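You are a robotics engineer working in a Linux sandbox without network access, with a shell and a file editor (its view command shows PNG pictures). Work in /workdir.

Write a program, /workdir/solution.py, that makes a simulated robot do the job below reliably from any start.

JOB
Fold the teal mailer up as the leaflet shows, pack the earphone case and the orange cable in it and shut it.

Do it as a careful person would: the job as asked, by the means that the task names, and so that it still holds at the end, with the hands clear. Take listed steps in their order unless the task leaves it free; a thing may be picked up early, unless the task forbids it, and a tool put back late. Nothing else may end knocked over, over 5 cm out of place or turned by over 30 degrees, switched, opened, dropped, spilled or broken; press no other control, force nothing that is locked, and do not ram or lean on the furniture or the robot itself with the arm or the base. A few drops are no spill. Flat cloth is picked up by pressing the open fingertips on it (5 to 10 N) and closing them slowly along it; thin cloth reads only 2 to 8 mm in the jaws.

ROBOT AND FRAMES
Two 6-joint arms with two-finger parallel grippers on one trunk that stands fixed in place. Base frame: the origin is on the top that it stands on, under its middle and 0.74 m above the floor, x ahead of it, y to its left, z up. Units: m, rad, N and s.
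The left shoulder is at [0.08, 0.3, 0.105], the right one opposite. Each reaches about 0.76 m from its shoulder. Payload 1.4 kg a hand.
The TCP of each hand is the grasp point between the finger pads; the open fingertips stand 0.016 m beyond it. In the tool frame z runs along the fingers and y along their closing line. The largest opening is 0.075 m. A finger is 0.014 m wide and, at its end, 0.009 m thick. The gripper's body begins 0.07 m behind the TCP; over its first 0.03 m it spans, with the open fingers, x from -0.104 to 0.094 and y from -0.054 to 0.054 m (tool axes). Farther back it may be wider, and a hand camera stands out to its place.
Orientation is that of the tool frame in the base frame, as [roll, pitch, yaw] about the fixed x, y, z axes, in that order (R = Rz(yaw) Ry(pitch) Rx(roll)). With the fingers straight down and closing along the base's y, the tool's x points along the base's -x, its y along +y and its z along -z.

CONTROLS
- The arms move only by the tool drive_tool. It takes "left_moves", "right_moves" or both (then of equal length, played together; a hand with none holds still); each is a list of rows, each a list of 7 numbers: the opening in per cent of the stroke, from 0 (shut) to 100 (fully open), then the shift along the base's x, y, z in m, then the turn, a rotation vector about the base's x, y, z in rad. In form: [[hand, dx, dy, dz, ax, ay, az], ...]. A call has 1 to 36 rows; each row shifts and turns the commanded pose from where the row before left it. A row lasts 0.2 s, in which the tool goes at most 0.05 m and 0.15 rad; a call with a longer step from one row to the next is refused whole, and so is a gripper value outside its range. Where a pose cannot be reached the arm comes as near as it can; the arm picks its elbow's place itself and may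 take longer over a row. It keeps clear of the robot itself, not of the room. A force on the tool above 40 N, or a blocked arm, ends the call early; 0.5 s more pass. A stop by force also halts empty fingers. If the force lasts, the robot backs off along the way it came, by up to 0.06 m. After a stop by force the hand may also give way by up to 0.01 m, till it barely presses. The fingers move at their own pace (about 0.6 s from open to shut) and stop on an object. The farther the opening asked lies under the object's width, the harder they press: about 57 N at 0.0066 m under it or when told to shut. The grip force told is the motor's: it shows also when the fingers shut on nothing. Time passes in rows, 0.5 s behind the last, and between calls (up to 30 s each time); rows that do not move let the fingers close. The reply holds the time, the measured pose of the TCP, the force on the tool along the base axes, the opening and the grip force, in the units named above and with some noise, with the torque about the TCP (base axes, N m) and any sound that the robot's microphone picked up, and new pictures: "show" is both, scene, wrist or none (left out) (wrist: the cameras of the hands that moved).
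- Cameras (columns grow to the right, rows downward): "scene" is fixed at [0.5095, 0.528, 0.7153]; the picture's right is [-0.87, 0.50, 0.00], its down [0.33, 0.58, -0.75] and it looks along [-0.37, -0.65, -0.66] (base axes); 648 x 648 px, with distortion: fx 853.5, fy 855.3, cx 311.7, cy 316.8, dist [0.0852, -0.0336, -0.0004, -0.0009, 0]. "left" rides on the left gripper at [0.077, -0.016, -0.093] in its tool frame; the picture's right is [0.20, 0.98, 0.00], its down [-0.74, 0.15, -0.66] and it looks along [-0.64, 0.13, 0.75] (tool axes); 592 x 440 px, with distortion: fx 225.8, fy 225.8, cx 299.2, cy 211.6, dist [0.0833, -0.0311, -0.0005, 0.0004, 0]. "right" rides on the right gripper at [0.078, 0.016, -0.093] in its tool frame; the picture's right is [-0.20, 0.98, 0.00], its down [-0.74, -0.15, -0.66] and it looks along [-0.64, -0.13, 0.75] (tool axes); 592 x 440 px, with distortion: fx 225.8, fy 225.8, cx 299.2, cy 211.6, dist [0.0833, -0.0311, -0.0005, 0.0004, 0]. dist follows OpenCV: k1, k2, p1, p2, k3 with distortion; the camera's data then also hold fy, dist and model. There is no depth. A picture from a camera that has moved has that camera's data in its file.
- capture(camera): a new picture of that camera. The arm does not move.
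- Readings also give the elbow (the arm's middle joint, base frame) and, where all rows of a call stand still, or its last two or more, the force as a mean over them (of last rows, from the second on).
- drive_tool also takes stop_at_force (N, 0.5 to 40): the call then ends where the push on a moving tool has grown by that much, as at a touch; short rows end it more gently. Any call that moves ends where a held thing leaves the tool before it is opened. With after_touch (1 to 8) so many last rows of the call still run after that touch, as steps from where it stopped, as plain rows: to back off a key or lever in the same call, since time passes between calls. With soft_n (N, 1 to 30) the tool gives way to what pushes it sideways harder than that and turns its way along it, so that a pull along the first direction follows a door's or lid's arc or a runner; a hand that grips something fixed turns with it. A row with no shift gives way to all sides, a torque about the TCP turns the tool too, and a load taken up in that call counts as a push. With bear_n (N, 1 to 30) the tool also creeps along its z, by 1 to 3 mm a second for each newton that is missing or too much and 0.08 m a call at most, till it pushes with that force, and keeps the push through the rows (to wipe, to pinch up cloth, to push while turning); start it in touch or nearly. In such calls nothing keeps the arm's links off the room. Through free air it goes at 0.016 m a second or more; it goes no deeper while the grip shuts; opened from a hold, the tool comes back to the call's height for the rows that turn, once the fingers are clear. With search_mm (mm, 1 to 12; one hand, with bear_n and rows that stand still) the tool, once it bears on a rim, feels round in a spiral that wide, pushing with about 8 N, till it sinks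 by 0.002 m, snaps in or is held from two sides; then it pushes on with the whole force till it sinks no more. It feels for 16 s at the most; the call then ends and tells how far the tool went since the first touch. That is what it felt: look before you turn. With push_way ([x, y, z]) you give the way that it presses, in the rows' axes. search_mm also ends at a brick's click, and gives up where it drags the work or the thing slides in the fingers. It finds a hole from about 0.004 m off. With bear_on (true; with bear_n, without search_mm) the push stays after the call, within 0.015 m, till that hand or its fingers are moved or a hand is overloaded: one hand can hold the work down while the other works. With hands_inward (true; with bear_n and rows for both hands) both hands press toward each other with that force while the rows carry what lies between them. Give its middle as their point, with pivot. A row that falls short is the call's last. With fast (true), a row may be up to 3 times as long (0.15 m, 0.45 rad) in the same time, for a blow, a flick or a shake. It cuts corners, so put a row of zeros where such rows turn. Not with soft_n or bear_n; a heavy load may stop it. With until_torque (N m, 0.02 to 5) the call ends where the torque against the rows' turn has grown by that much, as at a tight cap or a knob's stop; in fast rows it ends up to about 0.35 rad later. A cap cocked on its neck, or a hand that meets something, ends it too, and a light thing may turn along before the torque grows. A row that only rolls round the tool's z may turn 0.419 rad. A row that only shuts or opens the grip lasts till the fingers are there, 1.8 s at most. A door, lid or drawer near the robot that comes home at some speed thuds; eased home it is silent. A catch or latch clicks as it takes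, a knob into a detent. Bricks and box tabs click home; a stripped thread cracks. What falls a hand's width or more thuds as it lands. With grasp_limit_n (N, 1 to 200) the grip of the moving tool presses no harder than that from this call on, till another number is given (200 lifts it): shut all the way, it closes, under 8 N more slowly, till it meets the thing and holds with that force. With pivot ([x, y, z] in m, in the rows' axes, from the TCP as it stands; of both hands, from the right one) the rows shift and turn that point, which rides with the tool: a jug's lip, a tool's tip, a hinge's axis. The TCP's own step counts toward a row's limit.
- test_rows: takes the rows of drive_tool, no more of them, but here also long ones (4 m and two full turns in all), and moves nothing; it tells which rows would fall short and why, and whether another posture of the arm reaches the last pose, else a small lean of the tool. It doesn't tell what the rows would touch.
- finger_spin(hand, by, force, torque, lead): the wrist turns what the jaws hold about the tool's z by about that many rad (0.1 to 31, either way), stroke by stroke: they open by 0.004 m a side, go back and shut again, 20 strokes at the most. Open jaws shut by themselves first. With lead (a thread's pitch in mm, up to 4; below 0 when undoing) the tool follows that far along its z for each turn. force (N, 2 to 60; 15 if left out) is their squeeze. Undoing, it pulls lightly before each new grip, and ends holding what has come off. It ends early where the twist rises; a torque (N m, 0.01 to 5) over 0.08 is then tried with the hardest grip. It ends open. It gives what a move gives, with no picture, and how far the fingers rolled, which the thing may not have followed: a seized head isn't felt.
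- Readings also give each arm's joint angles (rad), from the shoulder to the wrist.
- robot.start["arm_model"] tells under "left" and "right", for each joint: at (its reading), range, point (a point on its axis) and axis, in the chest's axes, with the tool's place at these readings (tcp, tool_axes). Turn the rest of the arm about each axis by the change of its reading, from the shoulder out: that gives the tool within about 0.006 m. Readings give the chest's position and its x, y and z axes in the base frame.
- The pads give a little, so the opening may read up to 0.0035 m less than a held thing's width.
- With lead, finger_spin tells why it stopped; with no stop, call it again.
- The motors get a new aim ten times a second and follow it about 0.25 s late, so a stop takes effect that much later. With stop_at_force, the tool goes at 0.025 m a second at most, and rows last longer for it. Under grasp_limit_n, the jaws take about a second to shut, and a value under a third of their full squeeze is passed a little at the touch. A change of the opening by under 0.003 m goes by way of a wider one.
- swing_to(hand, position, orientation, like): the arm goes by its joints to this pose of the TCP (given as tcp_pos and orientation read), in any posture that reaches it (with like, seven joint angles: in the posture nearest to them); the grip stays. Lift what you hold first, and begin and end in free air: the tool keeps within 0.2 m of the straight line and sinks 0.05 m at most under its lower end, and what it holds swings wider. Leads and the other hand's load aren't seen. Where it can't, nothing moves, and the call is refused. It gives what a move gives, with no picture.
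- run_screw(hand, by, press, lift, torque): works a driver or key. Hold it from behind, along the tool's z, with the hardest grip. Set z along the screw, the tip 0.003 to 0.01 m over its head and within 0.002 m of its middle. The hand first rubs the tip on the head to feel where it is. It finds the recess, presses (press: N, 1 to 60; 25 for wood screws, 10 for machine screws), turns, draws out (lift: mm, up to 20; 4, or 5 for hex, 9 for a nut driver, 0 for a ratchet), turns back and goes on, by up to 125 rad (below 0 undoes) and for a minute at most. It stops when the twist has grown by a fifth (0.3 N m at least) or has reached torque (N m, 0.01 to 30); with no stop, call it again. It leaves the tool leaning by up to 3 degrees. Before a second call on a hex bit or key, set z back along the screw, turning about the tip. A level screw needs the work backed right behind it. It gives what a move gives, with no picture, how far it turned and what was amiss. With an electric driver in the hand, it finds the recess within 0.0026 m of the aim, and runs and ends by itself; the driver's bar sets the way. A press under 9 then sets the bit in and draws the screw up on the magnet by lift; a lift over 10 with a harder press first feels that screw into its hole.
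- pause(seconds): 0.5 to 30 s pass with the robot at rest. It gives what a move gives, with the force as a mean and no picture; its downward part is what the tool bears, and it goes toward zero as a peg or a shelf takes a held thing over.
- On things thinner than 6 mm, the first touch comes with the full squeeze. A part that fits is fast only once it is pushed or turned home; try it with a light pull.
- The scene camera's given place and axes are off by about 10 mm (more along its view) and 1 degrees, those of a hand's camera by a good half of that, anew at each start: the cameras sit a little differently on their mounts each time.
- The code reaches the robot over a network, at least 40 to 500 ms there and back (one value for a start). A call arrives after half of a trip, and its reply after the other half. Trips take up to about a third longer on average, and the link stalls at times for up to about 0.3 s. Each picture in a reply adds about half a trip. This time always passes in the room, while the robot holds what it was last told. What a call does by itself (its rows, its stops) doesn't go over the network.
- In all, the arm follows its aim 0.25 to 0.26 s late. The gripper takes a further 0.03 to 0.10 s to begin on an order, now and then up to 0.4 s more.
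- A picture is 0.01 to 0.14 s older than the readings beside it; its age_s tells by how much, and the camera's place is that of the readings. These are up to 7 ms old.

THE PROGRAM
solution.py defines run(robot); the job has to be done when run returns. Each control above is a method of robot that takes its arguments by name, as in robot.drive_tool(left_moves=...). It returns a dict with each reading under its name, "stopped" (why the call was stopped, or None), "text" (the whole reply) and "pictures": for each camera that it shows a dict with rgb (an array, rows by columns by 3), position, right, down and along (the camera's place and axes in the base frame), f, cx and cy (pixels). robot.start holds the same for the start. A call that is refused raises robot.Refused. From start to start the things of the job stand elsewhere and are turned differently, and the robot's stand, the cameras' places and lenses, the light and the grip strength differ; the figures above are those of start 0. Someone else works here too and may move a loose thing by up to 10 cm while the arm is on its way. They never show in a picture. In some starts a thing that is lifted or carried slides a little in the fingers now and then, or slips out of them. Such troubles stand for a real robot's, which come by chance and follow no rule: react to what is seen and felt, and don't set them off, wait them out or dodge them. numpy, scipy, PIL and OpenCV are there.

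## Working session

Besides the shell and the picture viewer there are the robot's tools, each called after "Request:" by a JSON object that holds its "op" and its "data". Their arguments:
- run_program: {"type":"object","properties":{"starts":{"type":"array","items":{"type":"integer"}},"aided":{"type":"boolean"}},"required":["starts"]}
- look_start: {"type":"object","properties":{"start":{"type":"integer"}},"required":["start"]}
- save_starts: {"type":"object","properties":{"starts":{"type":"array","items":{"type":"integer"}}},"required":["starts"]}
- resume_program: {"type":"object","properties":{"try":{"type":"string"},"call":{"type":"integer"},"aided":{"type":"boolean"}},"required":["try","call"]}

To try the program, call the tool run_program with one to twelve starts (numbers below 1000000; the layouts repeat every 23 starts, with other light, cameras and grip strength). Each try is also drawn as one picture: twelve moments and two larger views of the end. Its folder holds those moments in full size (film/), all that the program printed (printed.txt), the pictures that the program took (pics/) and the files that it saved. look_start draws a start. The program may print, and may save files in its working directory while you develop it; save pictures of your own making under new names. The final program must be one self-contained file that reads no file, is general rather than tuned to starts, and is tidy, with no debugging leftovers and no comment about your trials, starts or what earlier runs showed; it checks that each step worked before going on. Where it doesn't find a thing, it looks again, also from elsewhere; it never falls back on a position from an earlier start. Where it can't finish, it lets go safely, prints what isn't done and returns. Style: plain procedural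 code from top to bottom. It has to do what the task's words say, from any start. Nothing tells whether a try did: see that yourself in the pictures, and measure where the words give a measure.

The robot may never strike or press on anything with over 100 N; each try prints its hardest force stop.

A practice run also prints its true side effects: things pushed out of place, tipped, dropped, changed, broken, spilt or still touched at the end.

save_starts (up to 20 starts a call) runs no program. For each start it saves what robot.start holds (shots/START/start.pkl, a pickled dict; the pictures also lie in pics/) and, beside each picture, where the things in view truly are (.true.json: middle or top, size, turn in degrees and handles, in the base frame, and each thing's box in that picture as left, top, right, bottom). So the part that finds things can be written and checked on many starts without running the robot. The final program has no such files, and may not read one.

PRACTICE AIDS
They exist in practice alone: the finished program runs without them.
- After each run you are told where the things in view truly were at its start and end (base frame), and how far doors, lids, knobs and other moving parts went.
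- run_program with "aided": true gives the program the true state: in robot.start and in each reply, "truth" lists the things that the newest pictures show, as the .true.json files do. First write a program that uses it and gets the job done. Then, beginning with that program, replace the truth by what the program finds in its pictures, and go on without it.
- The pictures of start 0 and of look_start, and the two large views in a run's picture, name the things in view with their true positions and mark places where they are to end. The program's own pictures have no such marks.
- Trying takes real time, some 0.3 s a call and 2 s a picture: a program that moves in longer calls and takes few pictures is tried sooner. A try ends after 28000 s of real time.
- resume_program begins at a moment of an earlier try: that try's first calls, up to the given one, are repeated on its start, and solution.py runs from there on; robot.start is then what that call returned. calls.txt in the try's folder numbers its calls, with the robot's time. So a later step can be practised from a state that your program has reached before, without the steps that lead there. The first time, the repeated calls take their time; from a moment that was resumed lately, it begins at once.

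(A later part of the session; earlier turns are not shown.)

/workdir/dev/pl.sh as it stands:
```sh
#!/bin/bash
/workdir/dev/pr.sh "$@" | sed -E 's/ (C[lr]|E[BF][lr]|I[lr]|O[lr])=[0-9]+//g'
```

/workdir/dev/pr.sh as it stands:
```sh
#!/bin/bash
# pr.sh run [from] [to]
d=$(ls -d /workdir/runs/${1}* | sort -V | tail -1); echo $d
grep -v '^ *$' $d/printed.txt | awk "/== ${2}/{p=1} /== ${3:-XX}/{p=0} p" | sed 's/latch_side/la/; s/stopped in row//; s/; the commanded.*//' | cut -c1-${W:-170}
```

```bash
cd /workdir; W=190 dev/pl.sh 095_start42 front | grep -v REACH | head -330
```

```text
/workdir/runs/095_start42
== front 86 t164
[87] raise_front:8 l(-14,-14,26) e(0,1,1) w0 r(138,-50,17) e(-1,0,-3) w0 | 339,26,6  L=1
[88] press_down:2 l(-19,-9,-1) e(-4,5,-3) w0 | 339,26,6  
[89] raise_front:11 r(151,-23,-19) e(27,-1,9) w0 | 329,25,0  B=72 F=-6
[90] raise_front:12 r(40,-49,-12) e(5,-16,-42) w0 | 323,26,-2  F=84
[91] push_home:4 r(59,-39,-6) e(28,-7,-27) w0 | 323,26,-3  
[93] raise_front:16 r(105,-19,89) e(-3,1,-4) w0 | 323,25,-3  F=45
[94] raise_front:18 l(11,169,126) e(1,1,1) w75 r(58,-158,125) e(-2,0,0) w75 | 324,25,-3  
[98] LOOK raise_front:20 324,25,-3 B=71 EBr=-4 F=45 Wr=11 || off 0,0,0  [0.91]
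Trouble in raising the front wall: the front wall has not come up
[99] withdraw:16 l(8,184,210) e(0,-1,-3) w75 | 324,25,-3  
[100] withdraw:16 r(82,-161,213) e(21,13,0) w75 | 324,25,-3  
[101] withdraw:19 l(8,210,213) e(1,0,3) w75 | 324,25,-3  
[102] withdraw:19 r(51,-206,212) e(11,3,-1) w75 | 324,25,-3  
[103] withdraw:20 l(-78,261,141) e(1,1,1) w75 r(-49,-317,141) e(-2,1,1) w75 | 324,25,-3  
[108] regroup:7 l(19,168,126) e(-1,3,1) w75 r(19,-166,124) e(-2,0,-1) w75 | 324,25,-3  
[112] LOOK regroup:8 324,25,-3 B=71 EBr=-4 F=45 Wr=11 || off 1,0,0  [0.92]
[113] raise_front:8 l(-16,-14,26) e(-2,1,1) w0 r(139,-50,21) e(0,0,1) w0 | 324,25,-3  
[114] press_down:2 l(-17,-10,0) e(-3,5,-2) w0 | 324,25,-3  
[115] raise_front:11 r(107,-35,-30) e(-4,0,-2) w0 | 324,25,-3  
[116] raise_front:12 r(19,-34,28) e(3,1,-2) w0 | 323,25,-3  EFl=-16 EFr=-16 F=143
[117] push_home:4 r(20,-34,27) e(9,1,7) w0 | 323,25,-3  EFl=-19 EFr=-19
[118] push_home:4 r(17,-34,23) e(5,1,3) w0 | 323,25,-3  EFl=-27 EFr=-27 F=147
[119] push_home:4 r(13,-35,17) e(1,-1,-3) w0 | 323,25,-3  EFl=-39 EFr=-38 F=150
[121] raise_front:16 r(86,-33,95) e(-3,1,2) w0 | 323,25,-3  EFl=-23 EFr=-20 F=90
[122] raise_front:18 l(22,165,123) e(0,0,-2) w75 r(20,-164,126) e(-2,1,1) w75 | 323,25,-3  
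[126] LOOK raise_front:20 323,25,-3 B=71 EBr=-4 EFl=-23 EFr=-20 F=90 Wr=11 || off 0,0,0  [0.9]
== setback 126 t273
[127] set_back:9 l(-39,94,27) e(3,2,2) w0 r(-114,-172,44) e(-3,2,2) w0 | 355,50,-9 tilt14 B=50 EFl=-10
[128] press_down:2 l(-43,96,-1) e(1,4,-3) w0 f24 | 357,49,-9  B=53
[129] set_back:12 r(-122,-100,41) e(-2,-1,-1) w0 | 357,49,-9  L=-1
[130] set_back:13 r(-31,-94,25) e(5,-4,11) w0 | 358,50,-8  B=144 EBl=-52 EBr=-14
[132] set_back:16 r(-114,-96,44) e(-1,1,-2) w0 | 358,50,-8  B=88 EBl=-30
[133] set_back:18 r(-13,-229,100) e(1,0,0) w0 | 358,50,-8  
[134] set_back:19 l(-28,155,126) e(-2,3,1) w75 r(1,-176,125) e(-1,1,0) w75 | 357,35,-8  B=84
[138] LOOK set_back:20 357,35,-8 B=84 EBl=-30 EBr=-15 EFl=-10 EFr=-20 F=89 Wr=10 || off 1,-1,0 EFl=-11 [0.87]
== earsL 138 t315
[139] grip_front:3 r(54,-46,85) e(-4,0,0) w75 | 357,35,-8  
[143] LOOK check_unmoved:2 357,35,-8 B=84 EBl=-30 EBr=-15 EFr=-20 F=89 Wr=10 || off 1,-1,0  [0.84]
[144] grip_front:5 r(56,-45,23) e(-2,1,1) w2 | 355,34,-7  F=85
[148] LOOK grip_front:6 355,34,-7 B=85 EBl=-30 EBr=-15 EFl=-10 EFr=-20 F=85 || off 0,-1,0  [0.89]
[149] carry:6 l(11,196,98) e(1,1,-2) w0 r(56,-48,24) e(0,4,2) w2 | 305,5,-11 tilt1 
[153] LOOK fold_ears:4 305,5,-11 B=84 EBl=-29 EBr=-15 EFl=-10 EFr=-20 F=86 || off 0,-2,0  [0.84]
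[154] fold_back_ear:5 l(-105,126,23) e(0,3,0) w0 | 305,5,-11 tilt1 EBl=-33
[155] fold_back_ear:7 l(-37,69,27) e(-5,-1,2) w0 | 311,0,-12  B=77
[156] push_home:4 l(-53,57,26) e(-1,0,0) w0 | 310,0,-12  B=69
[158] fold_back_ear:10 l(-26,161,51) e(0,-1,1) w0 | 309,0,-12 
[159] fold_ears:7 l(-6,203,98) e(0,0,-2) w0 | 309,0,-12  
[163] LOOK fold_ears:8 309,0,-12 B=69 EBr=-14 EFl=-10 EFr=-20 F=86 || off 0,0,0  [0.91]
[164] fold_front_ear:8 l(102,126,26) e(1,0,4) w0 | 309,0,-12  
[165] fold_front_ear:9 l(37,65,29) e(6,-2,4) w0 | 302,3,-11 
[166] push_home:4 l(39,60,27) e(1,1,3) w0 | 302,2,-12 
[168] fold_front_ear:12 l(21,128,38) e(-1,0,-2) w0 | 303,2,-12 
[169] fold_front_ear:13 l(22,159,98) e(0,0,-2) w0 | 303,2,-12  
[170] release_front:1 r(41,-130,99) e(-1,2,-1) w30 | 304,2,-11  
[171] fold_ears:12 l(30,164,127) e(0,1,2) w75 r(20,-165,124) e(-2,2,-1) w74 | 304,2,-11  
[175] LOOK fold_ears:13 304,2,-11 B=70 EBr=-14 EFr=-20 F=85 Wr=10 || off 1,0,0  [0.9]
== earsR 175 t393
[176] grip_front:3 l(58,46,87) e(0,1,2) w75 | 304,2,-11  
[180] LOOK check_unmoved:2 304,2,-11 B=70 EBr=-14 EFr=-20 F=85 Wr=10 || off 1,0,0  [0.91]
[181] grip_front:5 l(61,46,24) e(1,1,2) w2 | 301,3,-12  
[185] LOOK grip_front:6 301,3,-12 B=70 EFr=-20 F=85 Wr=10 || off 1,1,0  [0.92]
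[186] carry:6 l(59,45,24) e(4,-1,2) w2 r(0,-199,101) e(-1,2,1) w0 | 307,1,13  B=71
[190] LOOK fold_ears:4 307,1,13 B=71 EBr=-14 EFr=-20 F=86 Wr=10 || off 0,0,0  [0.89]
[191] fold_back_ear:5 r(-108,-132,22) e(-3,-4,-1) w0 | 306,4,12  B=78 EBr=-23
[192] fold_back_ear:7 r(-37,-68,24) e(-9,4,-1) w0 | 308,5,13  B=84
[193] push_home:4 r(-53,-55,23) e(-5,2,-2) w0 | 307,4,13  B=73
[195] fold_back_ear:10 r(-23,-160,51) e(-2,4,1) w0 | 306,4,13 
[196] fold_ears:7 r(-3,-201,98) e(-2,3,-2) w0 | 306,4,13  
[200] LOOK fold_ears:8 306,4,13 B=73 EFr=-20 F=86 Wr=10 || off 0,-1,0  [0.93]
[201] fold_front_ear:8 r(99,-126,26) e(0,2,4) w0 | 306,4,13  
[202] fold_front_ear:9 r(34,-68,26) e(5,0,2) w0 | 300,1,12 
[203] push_home:4 r(36,-60,26) e(1,-1,2) w0 | 301,1,13 
[205] fold_front_ear:12 r(16,-127,37) e(-3,2,-3) w0 | 302,1,13 
[206] fold_front_ear:13 r(18,-157,97) e(-1,2,-3) w0 | 302,1,13  
[207] release_front:1 l(46,130,101) e(2,0,1) w30 | 301,2,12  
[208] fold_ears:12 l(25,165,125) e(1,0,0) w74 r(27,-164,126) e(-1,1,1) w75 | 301,2,12  
[212] LOOK fold_ears:13 301,2,12 B=74 F=85 Wr=10 || off 0,0,0  [0.92]
== sideL 212 t469
[213] grip_front:3 r(55,-44,87) e(-3,2,2) w75 | 301,2,12  
[217] LOOK check_unmoved:2 301,2,12 B=74 F=85 Wr=10 || off 0,-1,0  [0.91]
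[218] grip_front:5 r(57,-43,23) e(-1,3,1) w3 | 300,0,13  
[222] LOOK grip_front:6 300,0,14 B=74 F=85 || off 0,-1,-1  [0.92]
[223] carry:6 l(9,220,101) e(0,0,1) w0 r(55,-43,22) e(-3,1,0) w2 | 318,18,2  
[227] LOOK make_way:4 318,18,2 B=74 F=85 || off 0,-1,0  [0.9]
[228] grip_lid:1 l(-59,65,111) e(-1,0,5) w2 | 317,15,3  B=87 L=3 T=-4
[229] release_lid:1 l(-58,168,139) e(-1,0,0) w40 | 317,16,3  B=83
[230] make_way:13 l(4,201,101) e(0,-1,1) w0 | 317,16,3  
[234] LOOK make_way:14 317,16,3 B=83 F=85 || off 0,-1,0  [0.88]
[235] raise_side:13 l(20,200,15) e(1,1,0) w0 r(57,-48,31) e(-2,1,0) w2 | 315,16,4 tilt10
[236] raise_side:14 r(53,-45,16) e(-4,-1,-6) w2 | 316,15,5 tilt7 F=92
[237] raise_side:16 l(11,197,31) e(1,2,-3) w0 | 316,15,5 tilt7
[238] raise_side:16 l(11,172,68) e(2,1,-1) w0 | 316,15,5 tilt7
[239] raise_side:16 l(10,140,95) e(3,0,-1) w0 | 316,15,5 tilt7
[240] carry:6 l(-1,140,95) e(-1,0,0) w0 r(55,-42,23) e(1,1,1) w2 | 300,25,13 tilt3 F=89
[244] LOOK raise_side:19 300,25,13 B=83 F=89 || off -1,-2,1  [0.78]
[245] raise_side:21 l(2,104,82) e(0,-1,1) w75 r(54,-45,18) e(-3,0,-4) w2 | 299,23,15 tilt2 F=87
[246] raise_side:24 l(1,73,61) e(4,1,-3) w61 | 299,22,15 tilt2
[247] la:6 l(0,70,53) e(5,0,-2) w60 t34 g0 sum179.2 | 299,22,15 tilt1
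[248] release_front:1 r(37,-128,97) e(-1,2,-3) w30 | 300,22,15  Wr=10
[249] la:8 r(18,-162,124) e(2,2,-1) w75 t-0 g0 sumnan | 300,22,15  L=0
[253] LOOK la:9 300,22,15 B=82 F=86 Wr=10 || off 0,0,0 [0.92]
[254] la:11 l(-5,82,33) e(6,-2,-3) w24 t2 g3 sum244.4 | 300,16,16  F=85
[255] la:14 l(-6,84,31) e(8,-8,-1) w25 t-2 g1 sum248.5 | 301,15,15 
[256] la:15 l(-6,90,32) e(4,-12,0) w9 t-2 g17 sum270.4 | 300,9,16 
[257] la:17 l(-6,89,35) e(5,-26,3) w9 t-4 g56 sum270.4 | 302,0,15 tilt1 
[258] la:18 l(-6,89,36) e(5,-44,2) w10 t-7 g57 sum270.6 | 305,-14,15 tilt2
   HEARD click, click
[259] la:20 l(-4,91,28) e(7,-38,-5) w10 t-3 g9 sum270.7 | 306,-14,15 
[260] la:21 l(-4,90,31) e(4,-12,-1) w10 t-2 g12 sum270.7 | 294,7,14 tilt1 
[261] la:25 l(8,105,74) e(0,1,-2) w38 t8 g0 sum268.8 | 297,-1,13  
[262] la:28 l(22,188,126) e(0,0,1) w75 t0 g0 sum268.8 | 297,-1,13  
[266] LOOK la:29 297,-1,13 B=84 F=85 Wr=10 || off -1,1,0 [0.89]
[267] press_side:8 l(5,87,63) e(5,-1,-3) w0 | 297,-1,13  
[268] press_side:10 l(0,88,78) e(0,0,-2) w0 | 297,-1,13  
[269] press_side:12 l(21,166,126) e(0,0,1) w75 | 297,-1,13  
[273] LOOK roll_side:14 297,-1,13 B=84 F=85 Wr=10 || off -1,1,-1  [0.88]
== sideR 273 t586
[274] grip_front:3 l(56,47,86) e(-2,1,1) w75 | 297,-1,13  
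[278] LOOK check_unmoved:2 297,-1,13 B=84 F=85 Wr=10 || off 1,1,-1  [0.84]
[279] grip_front:5 l(60,45,25) e(0,1,3) w2 | 294,1,11  
[283] LOOK grip_front:6 294,1,11 B=84 F=85 Wr=10 || off 1,2,0  [0.85]
[284] carry:6 l(60,43,25) e(0,2,3) w2 r(-1,-220,98) e(-4,3,-2) w0 | 318,-15,0  
[288] LOOK make_way:4 318,-15,0 B=84 F=85 Wr=10 || off 2,0,-1  [0.9]
[289] flatten_wing:7 r(-70,-115,120) e(-4,4,0) w0 | 316,-16,-1  L=-4 T=-1 Wr=-4
[291] flatten_wing:9 r(2,-198,99) e(-2,1,-1) w0 | 316,-16,-1  L=1 Wr=5
[295] LOOK make_way:7 316,-16,-1 B=83 F=85 Wr=5 || off 2,0,0  [0.89]
[296] raise_side:13 l(61,48,33) e(0,1,2) w2 r(15,-200,12) e(-3,1,-3) w0 | 314,-14,-2 tilt10 
[297] raise_side:14 l(59,46,22) e(0,2,0) w2 | 315,-15,-3 tilt1
[298] raise_side:16 r(9,-195,29) e(1,0,-5) w0 | 315,-15,-3 tilt2 F=87
[299] raise_side:16 r(9,-170,67) e(1,2,-3) w0 | 315,-15,-3 tilt2
[300] raise_side:16 r(8,-138,92) e(1,1,-4) w0 | 315,-15,-3 tilt2
[301] carry:6 l(60,43,26) e(1,2,4) w2 r(3,-140,93) e(-3,3,-3) w0 | 295,-21,-13 tilt1 
[305] LOOK raise_side:19 295,-21,-13 B=83 F=87 Wr=5 || off 2,-1,0  [0.76]
[306] raise_side:21 l(59,46,22) e(0,2,0) w2 r(1,-104,77) e(-2,2,-3) w75 | 295,-21,-14 tilt1
[307] raise_side:24 r(-2,-74,57) e(-1,-1,-6) w61 | 295,-20,-14 tilt1
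[308] la:6 r(-2,-72,50) e(1,0,-6) w60 t33 g0 sum183.2 | 295,-20,-14 tilt1
[309] release_front:1 l(42,129,98) e(2,0,-2) w31 | 296,-20,-14 
[310] la:8 l(21,164,125) e(2,0,0) w75 t0 g0 sumnan | 296,-20,-14  
[314] LOOK la:9 296,-20,-14 B=83 F=87 Wr=5 || off -1,0,-1 [0.81]
[315] la:11 r(-8,-83,33) e(1,8,-3) w33 t4 g1 sum233.0 | 299,-9,-18 
[316] la:14 r(-7,-87,30) e(3,11,-2) w23 t-2 g3 sum250.9 | 298,-9,-17 tilt1
[317] la:15 r(-9,-93,33) e(1,16,1) w8 t-1 g55 sum270.3 | 296,0,-15  F=85
[318] la:17 r(-9,-91,35) e(2,29,2) w9 t-4 g56 sum270.4 | 297,8,-14 tilt1
[319] la:18 r(-9,-91,36) e(3,47,2) w10 t-7 g56 sum270.6 | 301,21,-14 tilt2
   HEARD click, click
[320] la:20 r(-7,-94,27) e(4,40,-6) w10 t-3 g13 sum270.7 | 301,22,-14 
[321] la:21 r(-7,-94,32) e(1,15,0) w9 t-2 g12 sum270.7 | 290,3,-13 tilt1 
[322] la:25 r(0,-106,72) e(-4,2,-5) w38 t7 g0 sum268.8 | 292,12,-11  L=-0
[323] la:28 r(15,-194,124) e(-3,2,-1) w75 t0 g0 sum268.8 | 292,12,-11  
[327] LOOK la:29 292,12,-11 B=84 F=85 Wr=5 || off 3,0,-1 [0.82]
[328] press_side:8 r(3,-86,61) e(1,1,-5) w0 | 292,12,-11 
[329] press_side:10 r(-1,-85,76) e(-4,2,-4) w0 | 292,12,-12  
[330] press_side:12 r(20,-164,124) e(-4,1,-1) w75 | 292,12,-12  
[334] LOOK roll_side:14 292,12,-12 B=84 F=85 Wr=5 || off 2,0,0  [0.82]
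== centre 334 t696
[335] grip_front:3 l(60,46,89) e(1,0,4) w75 | 292,12,-12  
[339] LOOK check_unmoved:2 292,12,-12 B=84 F=85 Wr=5 || off 3,1,0  [0.85]
[340] grip_front:5 l(60,44,23) e(0,0,1) w2 | 292,15,-13  
[344] LOOK grip_front:6 292,16,-13 B=84 F=85 Wr=5 || off 2,0,0  [0.85]
[345] carry:6 l(59,42,24) e(2,1,2) w2 r(22,-164,124) e(-2,3,-1) w75 | 304,3,-1  
[346] release_front:1 l(40,128,100) e(1,0,0) w30 | 304,3,-1  
[347] centre:4 l(18,164,124) e(1,1,-1) w75 r(22,-165,124) e(-2,3,-1) w75 | 304,3,-1  
[351] LOOK centre:5 304,3,-1 B=84 F=85 Wr=5 || off -1,-1,0  [0.86]
== case 351 t722
   SPOT earphone case None ('234,297,10', 100)
[352] find:10 l(-48,285,141) e(2,-1,1) w75 r(-41,-290,137) e(-3,4,-3) w75 | 304,3,-1  
   SPOT earphone case [239.3 299.7 101.3   0.9] ('234,297,10', 100)
[357] fetch:3 l(-48,286,141) e(2,0,1) w75 r(-41,-290,137) e(-2,4,-3) w75 | 304,3,-1  
   SPOT earphone case [239.3 299.7 101.3   0.9] ('234,297,10', 100)
[359] pick_up:5 l(-70,295,72) e(0,-1,2) w75 | 304,3,-1  
   SPOT earphone case [237.6 298.3  99.5   0.9] ('234,297,10', 100)
[362] pick_up:12 l(-72,294,7) e(0,0,3) w75 | 304,3,-1  
[363] pick_up:13 l(-72,294,6) e(0,0,2) w0 | 304,3,-1  
[364] pick_up:14 l(-72,294,70) e(0,0,0) w0 | 304,3,-1  
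Trouble in packing the earphone case: the earphone case is not in the hand
[365] withdraw:20 l(-49,286,141) e(1,0,1) w75 r(-42,-291,137) e(-3,3,-3) w75 | 304,3,-1  
[370] regroup:7 l(18,166,125) e(-2,3,0) w75 r(15,-166,124) e(-4,1,-1) w75 | 304,3,-1  
[374] LOOK regroup:8 304,3,-1 B=84 F=85 Wr=5 || off -1,-1,0  [0.84]
   SPOT earphone case None ('164,264,10', 100)
[375] find:10 l(-47,287,141) e(3,1,1) w75 r(-40,-290,140) e(-1,4,0) w75 | 304,3,-1  
   SPOT earphone case [168.6 267.1  99.5   0.9] ('164,264,10', 100)
[380] fetch:3 l(-47,287,141) e(3,1,1) w75 r(-41,-289,139) e(-2,4,-1) w75 | 304,3,-1  
   SPOT earphone case [168.6 267.1  99.5   0.9] ('164,264,10', 100)
[383] pick_up:5 l(-140,256,73) e(0,1,3) w75 | 304,3,-1  
   SPOT earphone case [166.2 267.5  99.5   0.9] ('164,264,10', 100)
[386] pick_up:12 l(-129,252,12) e(15,-14,8) w75 | 305,-1,-1  Wl=3
[387] pick_up:13 l(-128,252,11) e(17,-15,7) w45 | 305,-1,-1  
[388] pick_up:14 l(-143,260,70) e(0,1,0) w45 | 305,-1,-1  
[389] fetch:6 l(-2,254,76) e(-1,1,1) w45 r(15,-160,125) e(-3,1,0) w75 | 305,-1,-1  
[393] LOOK fetch:7 305,-1,-1 B=84 F=85 Wr=5 || off 0,1,0  [0.86]
[394] fetch:9 l(4,27,92) e(1,2,2) w45 r(-41,-285,140) e(-1,5,0) w75 | 305,-1,-1  L=1
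[395] pack:15 l(4,32,87) e(-1,0,-3) w45 | 305,-1,-1  
[396] lower:1 l(13,31,16) e(1,-1,10) w45 | 305,-1,-1  
[397] lift_out:1 l(8,34,89) e(2,1,-1) w53 | 305,-1,-1  
[398] pack:18 l(6,26,93) e(2,1,3) w75 | 305,-1,-1  
   SPOT earphone case [322.   44.   90.    0.9] ('317,46,13', 88)
[401] pack:21 l(22,166,126) e(3,1,1) w75 r(16,-164,125) e(-4,0,0) w75 | 305,-1,-1  
[405] LOOK pack:22 305,-1,-1 B=84 F=85 Wr=5 || off 0,0,0  [0.84]
== cable 405 t795
   SPOT orange cable None ('99,-448,9', -181)
[406] find:10 l(-48,290,142) e(3,0,2) w75 r(-40,-284,139) e(-1,5,-1) w75 | 305,-1,-1  
   SPOT orange cable [  75.  -444.   180.     0.3] ('99,-448,9', -181)
[411] find:10 l(-52,420,141) e(1,0,1) w75 r(-40,-416,139) e(-3,4,-1) w75 | 305,-1,-1  
   SPOT orange cable [  98.  -443.   180.     0.5] ('99,-448,9', -181)
[416] fetch:3 l(-50,290,141) e(0,0,1) w75 r(-43,-287,139) e(-3,2,-1) w75 | 305,-1,-1  
   SPOT orange cable [  98.  -443.   180.     0.5] ('99,-448,9', -181)
[418] pick_up:5 r(-200,-444,72) e(-1,2,2) w75 | 305,-1,-1  
   SPOT orange cable [ 100.  -448.8  178.1    0.6] ('99,-448,9', -181)
[422] pick_up:5 r(-200,-446,69) e(-3,6,-1) w75 | 305,-1,-1  
   SPOT orange cable [ 101.1 -447.8  176.6    0.7] ('99,-448,9', -181)
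[425] pick_up:12 r(-197,-447,4) e(-2,4,0) w75 | 305,-1,-1  
[426] pick_up:13 r(-198,-447,5) e(-2,3,1) w19 | 305,-1,-1  
[427] pick_up:14 r(-198,-447,68) e(-3,4,-2) w19 | 305,-1,-1  
[428] fetch:6 l(20,168,126) e(-1,3,1) w75 r(-3,-247,73) e(-2,3,-2) w20 | 305,-1,-1  
[432] LOOK fetch:7 305,-1,-1 B=84 F=85 Wr=5 || off 0,0,0  [0.86]
[433] fetch:9 l(-48,290,142) e(3,0,2) w75 r(2,-22,90) e(-2,3,0) w20 | 305,-1,-1  
[434] pack:15 r(-2,-12,91) e(0,3,1) w20 | 305,-1,-1  
[435] lower:1 r(-27,-9,13) e(-1,5,7) w20 | 305,-1,-1  
[436] lift_out:1 r(-4,-10,86) e(-1,4,-4) w27 | 305,-1,-1  
[437] pack:18 r(0,-23,89) e(-3,2,-1) w75 | 305,-1,-1  
   SPOT orange cable [286.   -6.   90.    0.7] ('279,-10,12', -89)
[440] pack:21 l(20,166,127) e(0,2,2) w75 r(18,-162,124) e(-1,3,-1) w75 | 305,-1,-1  
[444] LOOK pack:22 305,-1,-1 B=84 F=85 Wr=5 || off 0,0,0  [0.78]
== lid 444 t851
[445] grip_lid:1 r(-66,-58,106) e(-3,3,0) w2 | 309,-3,-2  L=5 T=1 Wr=0
[449] LOOK check_unmoved:2 309,-3,-2 B=84 F=85 L=5 || off 0,-1,0  [0.79]
[450] carry:6 l(-6,170,151) e(1,-1,1) w75 r(-68,-57,106) e(-1,4,0) w2 | 311,-1,0  
[454] LOOK hold_lid:5 311,-1,0 B=84 F=85 L=5 || off -1,-2,-1  [0.84]
[455] fold_wing:11 l(-92,114,120) e(2,0,3) w0 r(-67,-58,106) e(-4,5,0) w2 | 312,-1,0  
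[456] fold_wing:12 l(-73,119,120) e(-1,0,1) w42 r(-66,-56,109) e(-1,4,2) w2 | 317,-6,-2 tilt1 Wl=24
[457] fold_wing:14 l(-68,113,122) e(0,1,3) w52 r(-66,-56,108) e(0,4,2) w2 | 318,-6,-2 tilt1 Wl=40
[458] fold_wing:14 l(-61,102,122) e(4,1,3) w57 r(-66,-56,109) e(1,4,2) w2 | 318,-6,-2 tilt1 Wl=58
[459] fold_wing:14 l(-56,89,123) e(5,1,3) w62 r(-66,-56,108) e(1,4,2) w2 | 317,-5,-1 tilt1 Wl=77
[460] fold_wing:14 l(-59,76,122) e(4,1,4) w57 r(-65,-57,107) e(1,4,1) w2 | 317,-4,-1  Wl=97
[461] fold_wing:14 l(-55,68,120) e(5,2,6) w38 r(-67,-57,106) e(-1,3,0) w2 | 316,-4,0  Wl=116
[462] fold_wing:15 l(-62,63,112) e(4,2,4) w4 r(-67,-57,107) e(-1,2,0) w2 | 317,-6,-1  Wl=172
[463] release_lid:1 r(-68,-160,138) e(-5,3,-1) w40 | 316,-6,-2  Wr=2
[464] fold_wing:11 l(-62,63,112) e(4,2,4) w4 r(-96,-107,119) e(0,5,1) w0 | 316,-7,-2  
[465] fold_wing:12 l(-62,62,113) e(5,0,5) w3 r(-83,-110,117) e(-7,4,-2) w42 | 321,-5,1  Wr=31
[466] fold_wing:14 l(-61,63,113) e(8,1,5) w4 r(-82,-103,118) e(-7,3,-1) w52 | 323,-4,2  Wr=48
[467] fold_wing:14 l(-63,62,113) e(8,1,5) w4 r(-76,-95,119) e(-4,2,0) w57 | 324,-4,1  Wr=71
[468] fold_wing:14 l(-62,63,112) e(10,1,4) w4 r(-76,-81,120) e(-5,1,0) w61 | 325,-5,1  Wr=95
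[469] fold_wing:14 l(-63,62,112) e(10,1,4) w3 r(-75,-70,119) e(-4,2,1) w57 | 325,-5,0  L=4 Wr=124
[470] fold_wing:14 l(-63,62,112) e(7,2,4) w3 r(-60,-60,114) e(1,1,0) w37 | 319,-8,-3  Wr=133
[471] fold_wing:15 l(-61,64,112) e(6,1,4) w3 r(-66,-51,109) e(3,2,1) w5 | 320,-7,0  Wr=172
[472] release_wing:4 l(-45,163,140) e(0,0,1) w55 | 320,-6,0  Wl=104
[473] fold_wings:5 l(-5,173,151) e(2,0,1) w75 | 319,-5,0  
[477] LOOK fold_wings:7 319,-5,1 B=84 F=85 L=4 Wl=104 Wr=172 || off 0,-2,-1  [0.83]
[478] break_tuck:9 l(-93,4,212) e(-2,1,0) w0 | 319,-4,1  
[479] insist:4 l(-68,2,212) e(0,1,-1) w0 r(-65,-52,110) e(-1,3,0) w5 | 317,-3,0  T=7
[480] insist:4 l(-57,4,211) e(0,1,-1) w0 r(-65,-51,110) e(-4,2,0) w5 | 316,-6,-1  L=7 T=10
[481] insist:4 l(-55,4,210) e(-5,0,-1) w0 r(-65,-51,111) e(-3,1,1) w5 | 316,-7,-1  
[482] insist:4 l(-54,5,210) e(-9,0,1) w0 r(-64,-51,109) e(-2,0,0) w5 | 317,-8,-1  B=85
[483] insist:4 l(-54,5,209) e(-12,-2,3) w0 r(-63,-51,110) e(0,-1,0) w5 | 319,-10,-2  T=12
[484] insist:4 l(-54,4,207) e(-13,-3,5) w0 r(-63,-51,110) e(3,-1,1) w5 | 322,-12,-3  L=4
[485] insist:4 l(-49,4,204) e(-11,-5,7) w0 r(-64,-50,110) e(4,-1,1) w6 | 324,-13,-3  B=87 T=16
[486] insist:4 l(-49,3,203) e(-13,-5,11) w0 r(-63,-50,110) e(4,-2,0) w6 | 324,-13,-3  
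[487] insist:4 l(-49,2,199) e(-14,-6,13) w0 r(-63,-50,110) e(6,-1,1) w5 | 325,-13,-3  B=88 L=2 T=21
[488] insist:4 l(-49,2,197) e(-13,-7,17) w0 r(-64,-49,110) e(7,-1,1) w6 | 326,-13,-2  T=26
[489] insist:4 l(-49,2,197) e(-14,-7,24) w0 r(-63,-49,110) e(7,-1,1) w6 | 326,-13,-2  
[490] break_tuck:11 l(-62,29,232) e(0,0,-2) w0 r(-63,-49,113) e(5,2,4) w5 | 322,-7,0 tilt2 L=-0 T=15
[491] break_tuck:12 l(-3,170,153) e(2,1,3) w75 | 322,-7,0 tilt2 T=12
[495] LOOK break_tuck:13 322,-7,0 B=88 F=85 T=12 Wl=103 Wr=172 || off -2,-2,-1 T=42 [0.62]
[496] take_corner:5 l(-59,4,213) e(6,1,12) w35 | 322,-6,0 tilt2 
[497] insist:4 l(-58,2,200) e(3,0,10) w47 | 322,-6,0 tilt2 
[498] insist:4 l(-54,2,187) e(3,-1,5) w54 | 321,-6,0 tilt2 
[499] insist:4 l(-55,6,170) e(2,3,-4) w58 | 322,-6,1 tilt2 T=6
[500] insist:4 l(-52,4,168) e(3,2,0) w60 | 321,-6,0 tilt2 T=9
[501] insist:4 l(-50,3,167) e(5,1,7) w60 | 321,-6,0 tilt2 T=10
[502] insist:4 l(-48,3,167) e(5,-1,10) w61 | 320,-7,0 tilt1 
   STOP  5 (left hand): the held thing left the tool
[504] take_corner:7 l(-48,1,169) e(1,-2,7) w42 | 323,-7,0 tilt1 T=3
[505] release_wing:4 r(-43,-160,139) e(-4,2,0) w55 | 322,-8,-1  Wr=104
   STOP  3 (left hand): the held thing left the tool
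[507] take_corner:9 l(-51,12,153) e(1,4,-2) w40 r(-14,-168,150) e(0,1,0) w75 | 326,-10,2  L=-4 T=-2
[511] LOOK take_corner:10 326,-10,2 B=89 F=85 L=-4 T=-2 Wl=103 Wr=103 || off 0,-2,0 T=46 [0.79]
Trouble in shutting the lid: the tuck flap is not held in
[512] withdraw:16 l(-71,74,194) e(-4,3,-13) w65 | 326,-12,2  L=-1 T=1
[513] withdraw:16 r(-10,-219,210) e(6,0,-2) w75 | 326,-12,2  
[514] withdraw:19 l(-63,213,184) e(-5,3,-10) w65 | 326,-12,2  
[515] withdraw:19 r(3,-219,210) e(13,0,0) w75 | 326,-12,2  
[516] withdraw:20 l(-60,307,131) e(-5,4,-9) w75 r(-76,-276,140) e(-1,0,0) w75 | 326,-12,2  
[521] regroup:7 l(14,170,115) e(-4,7,-10) w75 r(22,-167,126) e(2,-1,1) w75 | 326,-12,2  
[525] LOOK regroup:8 326,-12,2 F=85 Wl=103 Wr=103 || off 0,-1,0  [0.79]
[526] settle:7 l(16,168,115) e(-3,5,-10) w75 | 326,-12,2  
[527] settle:7 l(16,166,117) e(-3,3,-8) w75 | 326,-12,2  
[528] settle:7 r(21,-166,125) e(0,0,0) w75 | 326,-12,2  
[529] settle:7 r(22,-167,125) e(1,0,0) w75 | 326,-12,2  
[530] grip_lid:1 r(-61,-70,105) e(0,0,-1) w3 | 324,-3,4  L=0 Wr=172
[534] LOOK check_unmoved:2 324,-3,5 B=89 F=85 Wl=103 Wr=172 || off -1,0,-1  [0.8]
[535] carry:6 l(6,158,149) e(-1,-2,-1) w75 r(-62,-68,106) e(3,0,0) w3 | 306,10,3  
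[539] LOOK hold_lid:5 306,10,3 B=89 F=85 Wl=103 Wr=172 || off -1,-1,-1  [0.83]
[540] fold_wing:11 l(-89,107,119) e(-1,-1,2) w0 r(-61,-70,106) e(2,-1,-1) w3 | 304,19,5  
[541] fold_wing:12 l(-38,105,122) e(9,-3,4) w43 r(-61,-69,106) e(-5,2,-1) w3 | 295,21,6  
[542] fold_wing:14 l(-33,95,124) e(6,-4,5) w53 r(-61,-69,106) e(-6,3,0) w3 | 293,23,7  
[543] fold_wing:14 l(-33,82,127) e(4,-6,8) w58 r(-60,-69,106) e(-5,3,0) w3 | 293,23,7  
[544] fold_wing:14 l(-37,69,127) e(1,-5,7) w61 r(-58,-71,107) e(-2,2,0) w3 | 294,24,7 tilt1 Wl=107
[545] fold_wing:14 l(-49,57,123) e(-4,-4,5) w57 r(-60,-70,107) e(1,3,1) w3 | 298,25,7 tilt1 Wl=126
[546] fold_wing:14 l(-48,52,117) e(-2,-1,3) w37 r(-60,-71,106) e(1,2,0) w3 | 299,24,7  Wl=138
[547] fold_wing:15 l(-55,48,111) e(2,-1,3) w6 r(-60,-70,105) e(0,1,-1) w3 | 304,19,3  Wl=172
[548] release_lid:1 r(-58,-173,138) e(-4,1,-1) w40 | 302,17,1  Wr=104
[549] fold_wing:11 l(-55,48,110) e(2,-1,2) w5 r(-85,-122,117) e(3,2,0) w0 | 302,17,1  
[550] fold_wing:12 l(-55,50,111) e(-4,-3,3) w5 r(-35,-120,122) e(9,3,3) w43 | 294,11,-1 tilt1 
[551] fold_wing:14 l(-55,49,111) e(-4,-3,3) w5 r(-33,-112,125) e(7,3,6) w53 | 294,11,-1 tilt1 
[552] fold_wing:14 l(-55,50,112) e(-4,-4,3) w5 r(-34,-98,126) e(4,5,7) w58 | 294,10,-1 tilt1 
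[553] fold_wing:14 l(-54,51,112) e(-2,-3,3) w5 r(-38,-86,126) e(0,5,6) w61 | 295,10,-1 tilt1 
[554] fold_wing:14 l(-54,51,111) e(2,-3,3) w5 r(-53,-73,121) e(-6,5,4) w57 | 300,11,0 tilt1 Wr=108
[555] fold_wing:14 l(-55,49,111) e(2,-2,3) w5 r(-50,-68,116) e(-3,2,1) w37 | 300,12,-1  Wr=119
[556] fold_wing:15 l(-56,48,111) e(6,0,3) w5 r(-62,-67,109) e(-1,1,1) w4 | 307,19,2  Wr=172
[557] release_wing:4 l(-35,149,138) e(-2,-2,-1) w55 | 304,20,4  Wl=104
[558] fold_wings:5 l(4,158,150) e(0,-1,0) w75 | 304,20,4  
[562] LOOK fold_wings:7 304,20,4 B=89 F=85 Wl=104 Wr=172 || off 0,-2,0  [0.82]
[563] break_tuck:9 l(-94,4,209) e(-2,1,-2) w0 | 304,20,4  
[564] insist:4 l(-65,3,212) e(5,1,-1) w0 r(-62,-66,110) e(-1,1,0) w4 | 304,21,4  T=6
[565] insist:4 l(-48,4,211) e(8,1,-1) w0 r(-60,-65,111) e(-5,2,2) w4 | 300,19,3  L=3 T=14
[566] insist:4 l(-45,5,210) e(3,1,-1) w0 r(-60,-65,111) e(-6,1,1) w4 | 299,18,3  T=17
[567] insist:4 l(-43,6,209) e(0,2,0) w0 r(-59,-65,110) e(-5,1,1) w4 | 299,18,3  T=19
[568] insist:4 l(-41,5,208) e(-3,0,2) w0 r(-60,-66,110) e(-4,0,0) w4 | 300,18,3  T=21
[569] insist:4 l(-38,5,206) e(-5,1,4) w0 r(-59,-66,109) e(-4,0,0) w4 | 300,18,3  L=4 T=24
[570] insist:4 l(-29,5,199) e(1,0,2) w0 r(-58,-66,109) e(-2,-1,0) w4 | 300,17,3  T=41
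[571] insist:4 l(-25,4,192) e(3,-1,0) w0 r(-59,-66,108) e(-2,-1,-1) w4 | 301,17,3  T=58
[572] break_tuck:11 l(-57,28,231) e(0,-1,-3) w0 r(-60,-66,109) e(-1,0,0) w3 | 302,19,4  L=1 T=27
[573] break_tuck:12 l(3,169,152) e(2,0,2) w75 | 302,19,4  
[577] LOOK break_tuck:13 302,19,4 B=89 F=85 T=27 Wl=104 Wr=172 || off -1,-1,0  [0.78]
[578] break_tuck:9 l(-92,3,208) e(0,0,-3) w0 | 302,20,4  
[579] insist:4 l(-61,4,212) e(7,1,0) w0 r(-61,-66,110) e(-2,1,1) w3 | 301,20,4  
[580] insist:4 l(-34,5,210) e(12,2,-2) w0 r(-59,-65,110) e(-11,2,1) w3 | 288,21,6  L=3 T=31
[581] insist:4 l(-33,5,211) e(7,2,0) w0 r(-59,-65,109) e(-11,2,0) w3 | 288,21,6  T=32
```

```bash
cd /workdir; W=150 dev/pl.sh 095_start42 lid | grep -v REACH | sed -n '128,400p' | grep -E "insist|LOOK|Trouble|STOP|take_corner|grip_lid|carry" | cut -c1-150 | head -90
```

```text
[610] insist:4 l(-63,5,211) e(7,1,-2) w0 r(-58,-65,110) e(-2,2,1) w4 | 288,25,7  
[611] insist:4 l(-31,4,211) e(16,2,-1) w0 r(-57,-66,111) e(-12,3,2) w4 | 274,26,9 tilt1 
[612] insist:4 l(-32,3,209) e(8,2,-2) w0 r(-57,-66,109) e(-12,3,0) w4 | 274,26,9  
[613] insist:4 l(-34,2,205) e(1,1,-4) w0 r(-55,-68,108) e(-10,1,0) w4 | 275,26,8  L=3
[614] insist:4 l(-40,4,201) e(-3,3,-5) w0 r(-57,-67,108) e(-4,2,0) w4 | 283,27,8  
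[615] insist:4 l(-41,4,198) e(-6,2,-4) w0 r(-56,-68,108) e(-3,1,0) w4 | 285,26,7  T=34
[616] insist:4 l(-38,4,195) e(-7,2,-3) w0 r(-56,-68,108) e(-2,1,-1) w4 | 285,26,7  T=40
[617] insist:4 l(-36,4,193) e(-6,0,0) w0 r(-55,-69,107) e(0,-1,-1) w4 | 287,25,7  T=47
[618] insist:4 l(-33,5,189) e(-4,0,2) w0 r(-55,-68,107) e(1,-1,-2) w4 | 288,24,7  T=55
[624] LOOK break_tuck:13 288,25,7 B=91 F=85 T=32 Wl=103 Wr=172 || off 0,-2,0  [0.81]
Trouble in shutting the lid: the tuck flap does not bend
[638] LOOK regroup:8 285,26,5 F=85 T=32 Wl=103 Wr=104 || off 0,-1,-1  [0.76]
[639] grip_lid:1 r(-60,-80,106) e(-1,0,0) w2 | 281,45,6  L=-1 Wr=171
[643] LOOK check_unmoved:2 281,45,6 B=91 F=85 T=31 Wl=103 Wr=171 || off -1,-1,-1  [0.77]
Trouble in shutting the lid: the mailer has been moved
[657] LOOK regroup:8 280,45,5 F=85 T=31 Wl=103 Wr=104 || off 0,-1,0 T=-13 [0.75]
[658] grip_lid:1 r(-59,-75,107) e(1,0,1) w2 | 274,60,8  Wr=172
[662] LOOK check_unmoved:2 274,60,8 B=91 F=85 L=-2 T=31 Wl=103 Wr=172 || off -1,0,-1 T=-14 Wl=18 [0.76]
Trouble in shutting the lid: the mailer has been moved
[676] LOOK regroup:8 272,61,7 F=85 T=31 Wl=103 Wr=104 || off 0,-1,0 L=8 T=-9 Wl=10 [0.75]
[677] grip_lid:1 r(-58,-74,107) e(0,0,1) w2 | 265,75,9  Wr=172
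[681] LOOK check_unmoved:2 265,75,9 B=91 F=85 L=-2 T=31 Wl=103 Wr=172 || off 0,-1,0 T=-9 Wl=19 [0.78]
[682] carry:6 l(18,149,150) e(-2,-1,0) w75 r(-58,-75,107) e(-1,2,0) w2 | 296,19,4  
[686] LOOK hold_lid:5 296,19,4 B=91 F=85 L=-2 T=31 Wl=103 Wr=172 || off -1,-1,-1 T=-9 [0.82]
   STOP  5 (right hand): the held thing left the tool
[710] LOOK fold_wings:7 289,33,6 B=91 F=85 L=-2 T=22 Wl=104 Wr=172 || off 0,-2,0  [0.8]
[712] insist:4 l(-61,5,212) e(6,1,-1) w0 r(-59,-70,110) e(-1,1,1) w3 | 287,34,7  
[713] insist:4 l(-35,3,210) e(11,2,-2) w0 r(-58,-70,111) e(-10,3,2) w3 | 275,35,8  L=1 T=31
[714] insist:4 l(-33,3,209) e(7,2,-2) w0 r(-58,-70,111) e(-10,3,1) w3 | 275,35,8  T=35
[715] insist:4 l(-32,3,208) e(2,2,-2) w0 r(-58,-71,109) e(-10,2,0) w3 | 275,35,8  T=36
[716] insist:4 l(-30,3,204) e(0,2,-2) w0 r(-57,-71,109) e(-9,1,-1) w3 | 276,35,8  T=42
[717] insist:4 l(-29,2,201) e(-1,1,-2) w0 r(-56,-72,109) e(-6,1,-1) w3 | 279,35,7  T=47
[718] insist:4 l(-29,2,197) e(-4,0,0) w0 r(-57,-71,108) e(-6,0,-2) w3 | 280,34,7  T=52
[719] insist:4 l(-26,2,192) e(-4,0,0) w0 r(-56,-71,108) e(-5,0,-1) w3 | 280,34,7  T=63
[720] insist:4 l(-26,1,187) e(-5,-1,1) w0 r(-56,-72,108) e(-3,-1,-1) w3 | 281,34,7  T=70
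[726] LOOK break_tuck:13 283,35,8 B=91 F=85 T=34 Wl=104 Wr=172 || off -1,-2,0  [0.81]
[727] take_corner:5 l(-66,4,203) e(-1,0,2) w35 | 283,35,8  
[728] insist:4 l(-61,4,192) e(-1,0,1) w47 | 283,35,8  
[729] insist:4 l(-57,4,185) e(0,0,3) w54 | 283,35,8  T=42
[730] insist:4 l(-62,1,174) e(-7,-3,-1) w58 | 283,35,8  T=50
[731] insist:4 l(-60,0,171) e(-5,-4,4) w60 | 283,35,8  T=56
[732] insist:4 l(-55,-1,167) e(-1,-4,7) w60 | 283,35,8  T=64
[733] insist:4 l(-55,0,163) e(0,-4,6) w60 | 283,35,8  T=70
[734] take_corner:7 l(-55,-1,167) e(-8,-5,6) w42 | 283,35,8  T=66
[736] take_corner:9 l(-54,-3,155) e(-3,0,0) w40 r(13,-172,150) e(1,1,0) w75 | 287,37,2  L=11
[740] LOOK take_corner:10 287,37,2 B=91 F=85 L=11 T=38 Wl=103 Wr=104 || off 0,-2,0  [0.68]
Trouble in shutting the lid: the tuck flap is not held in
```

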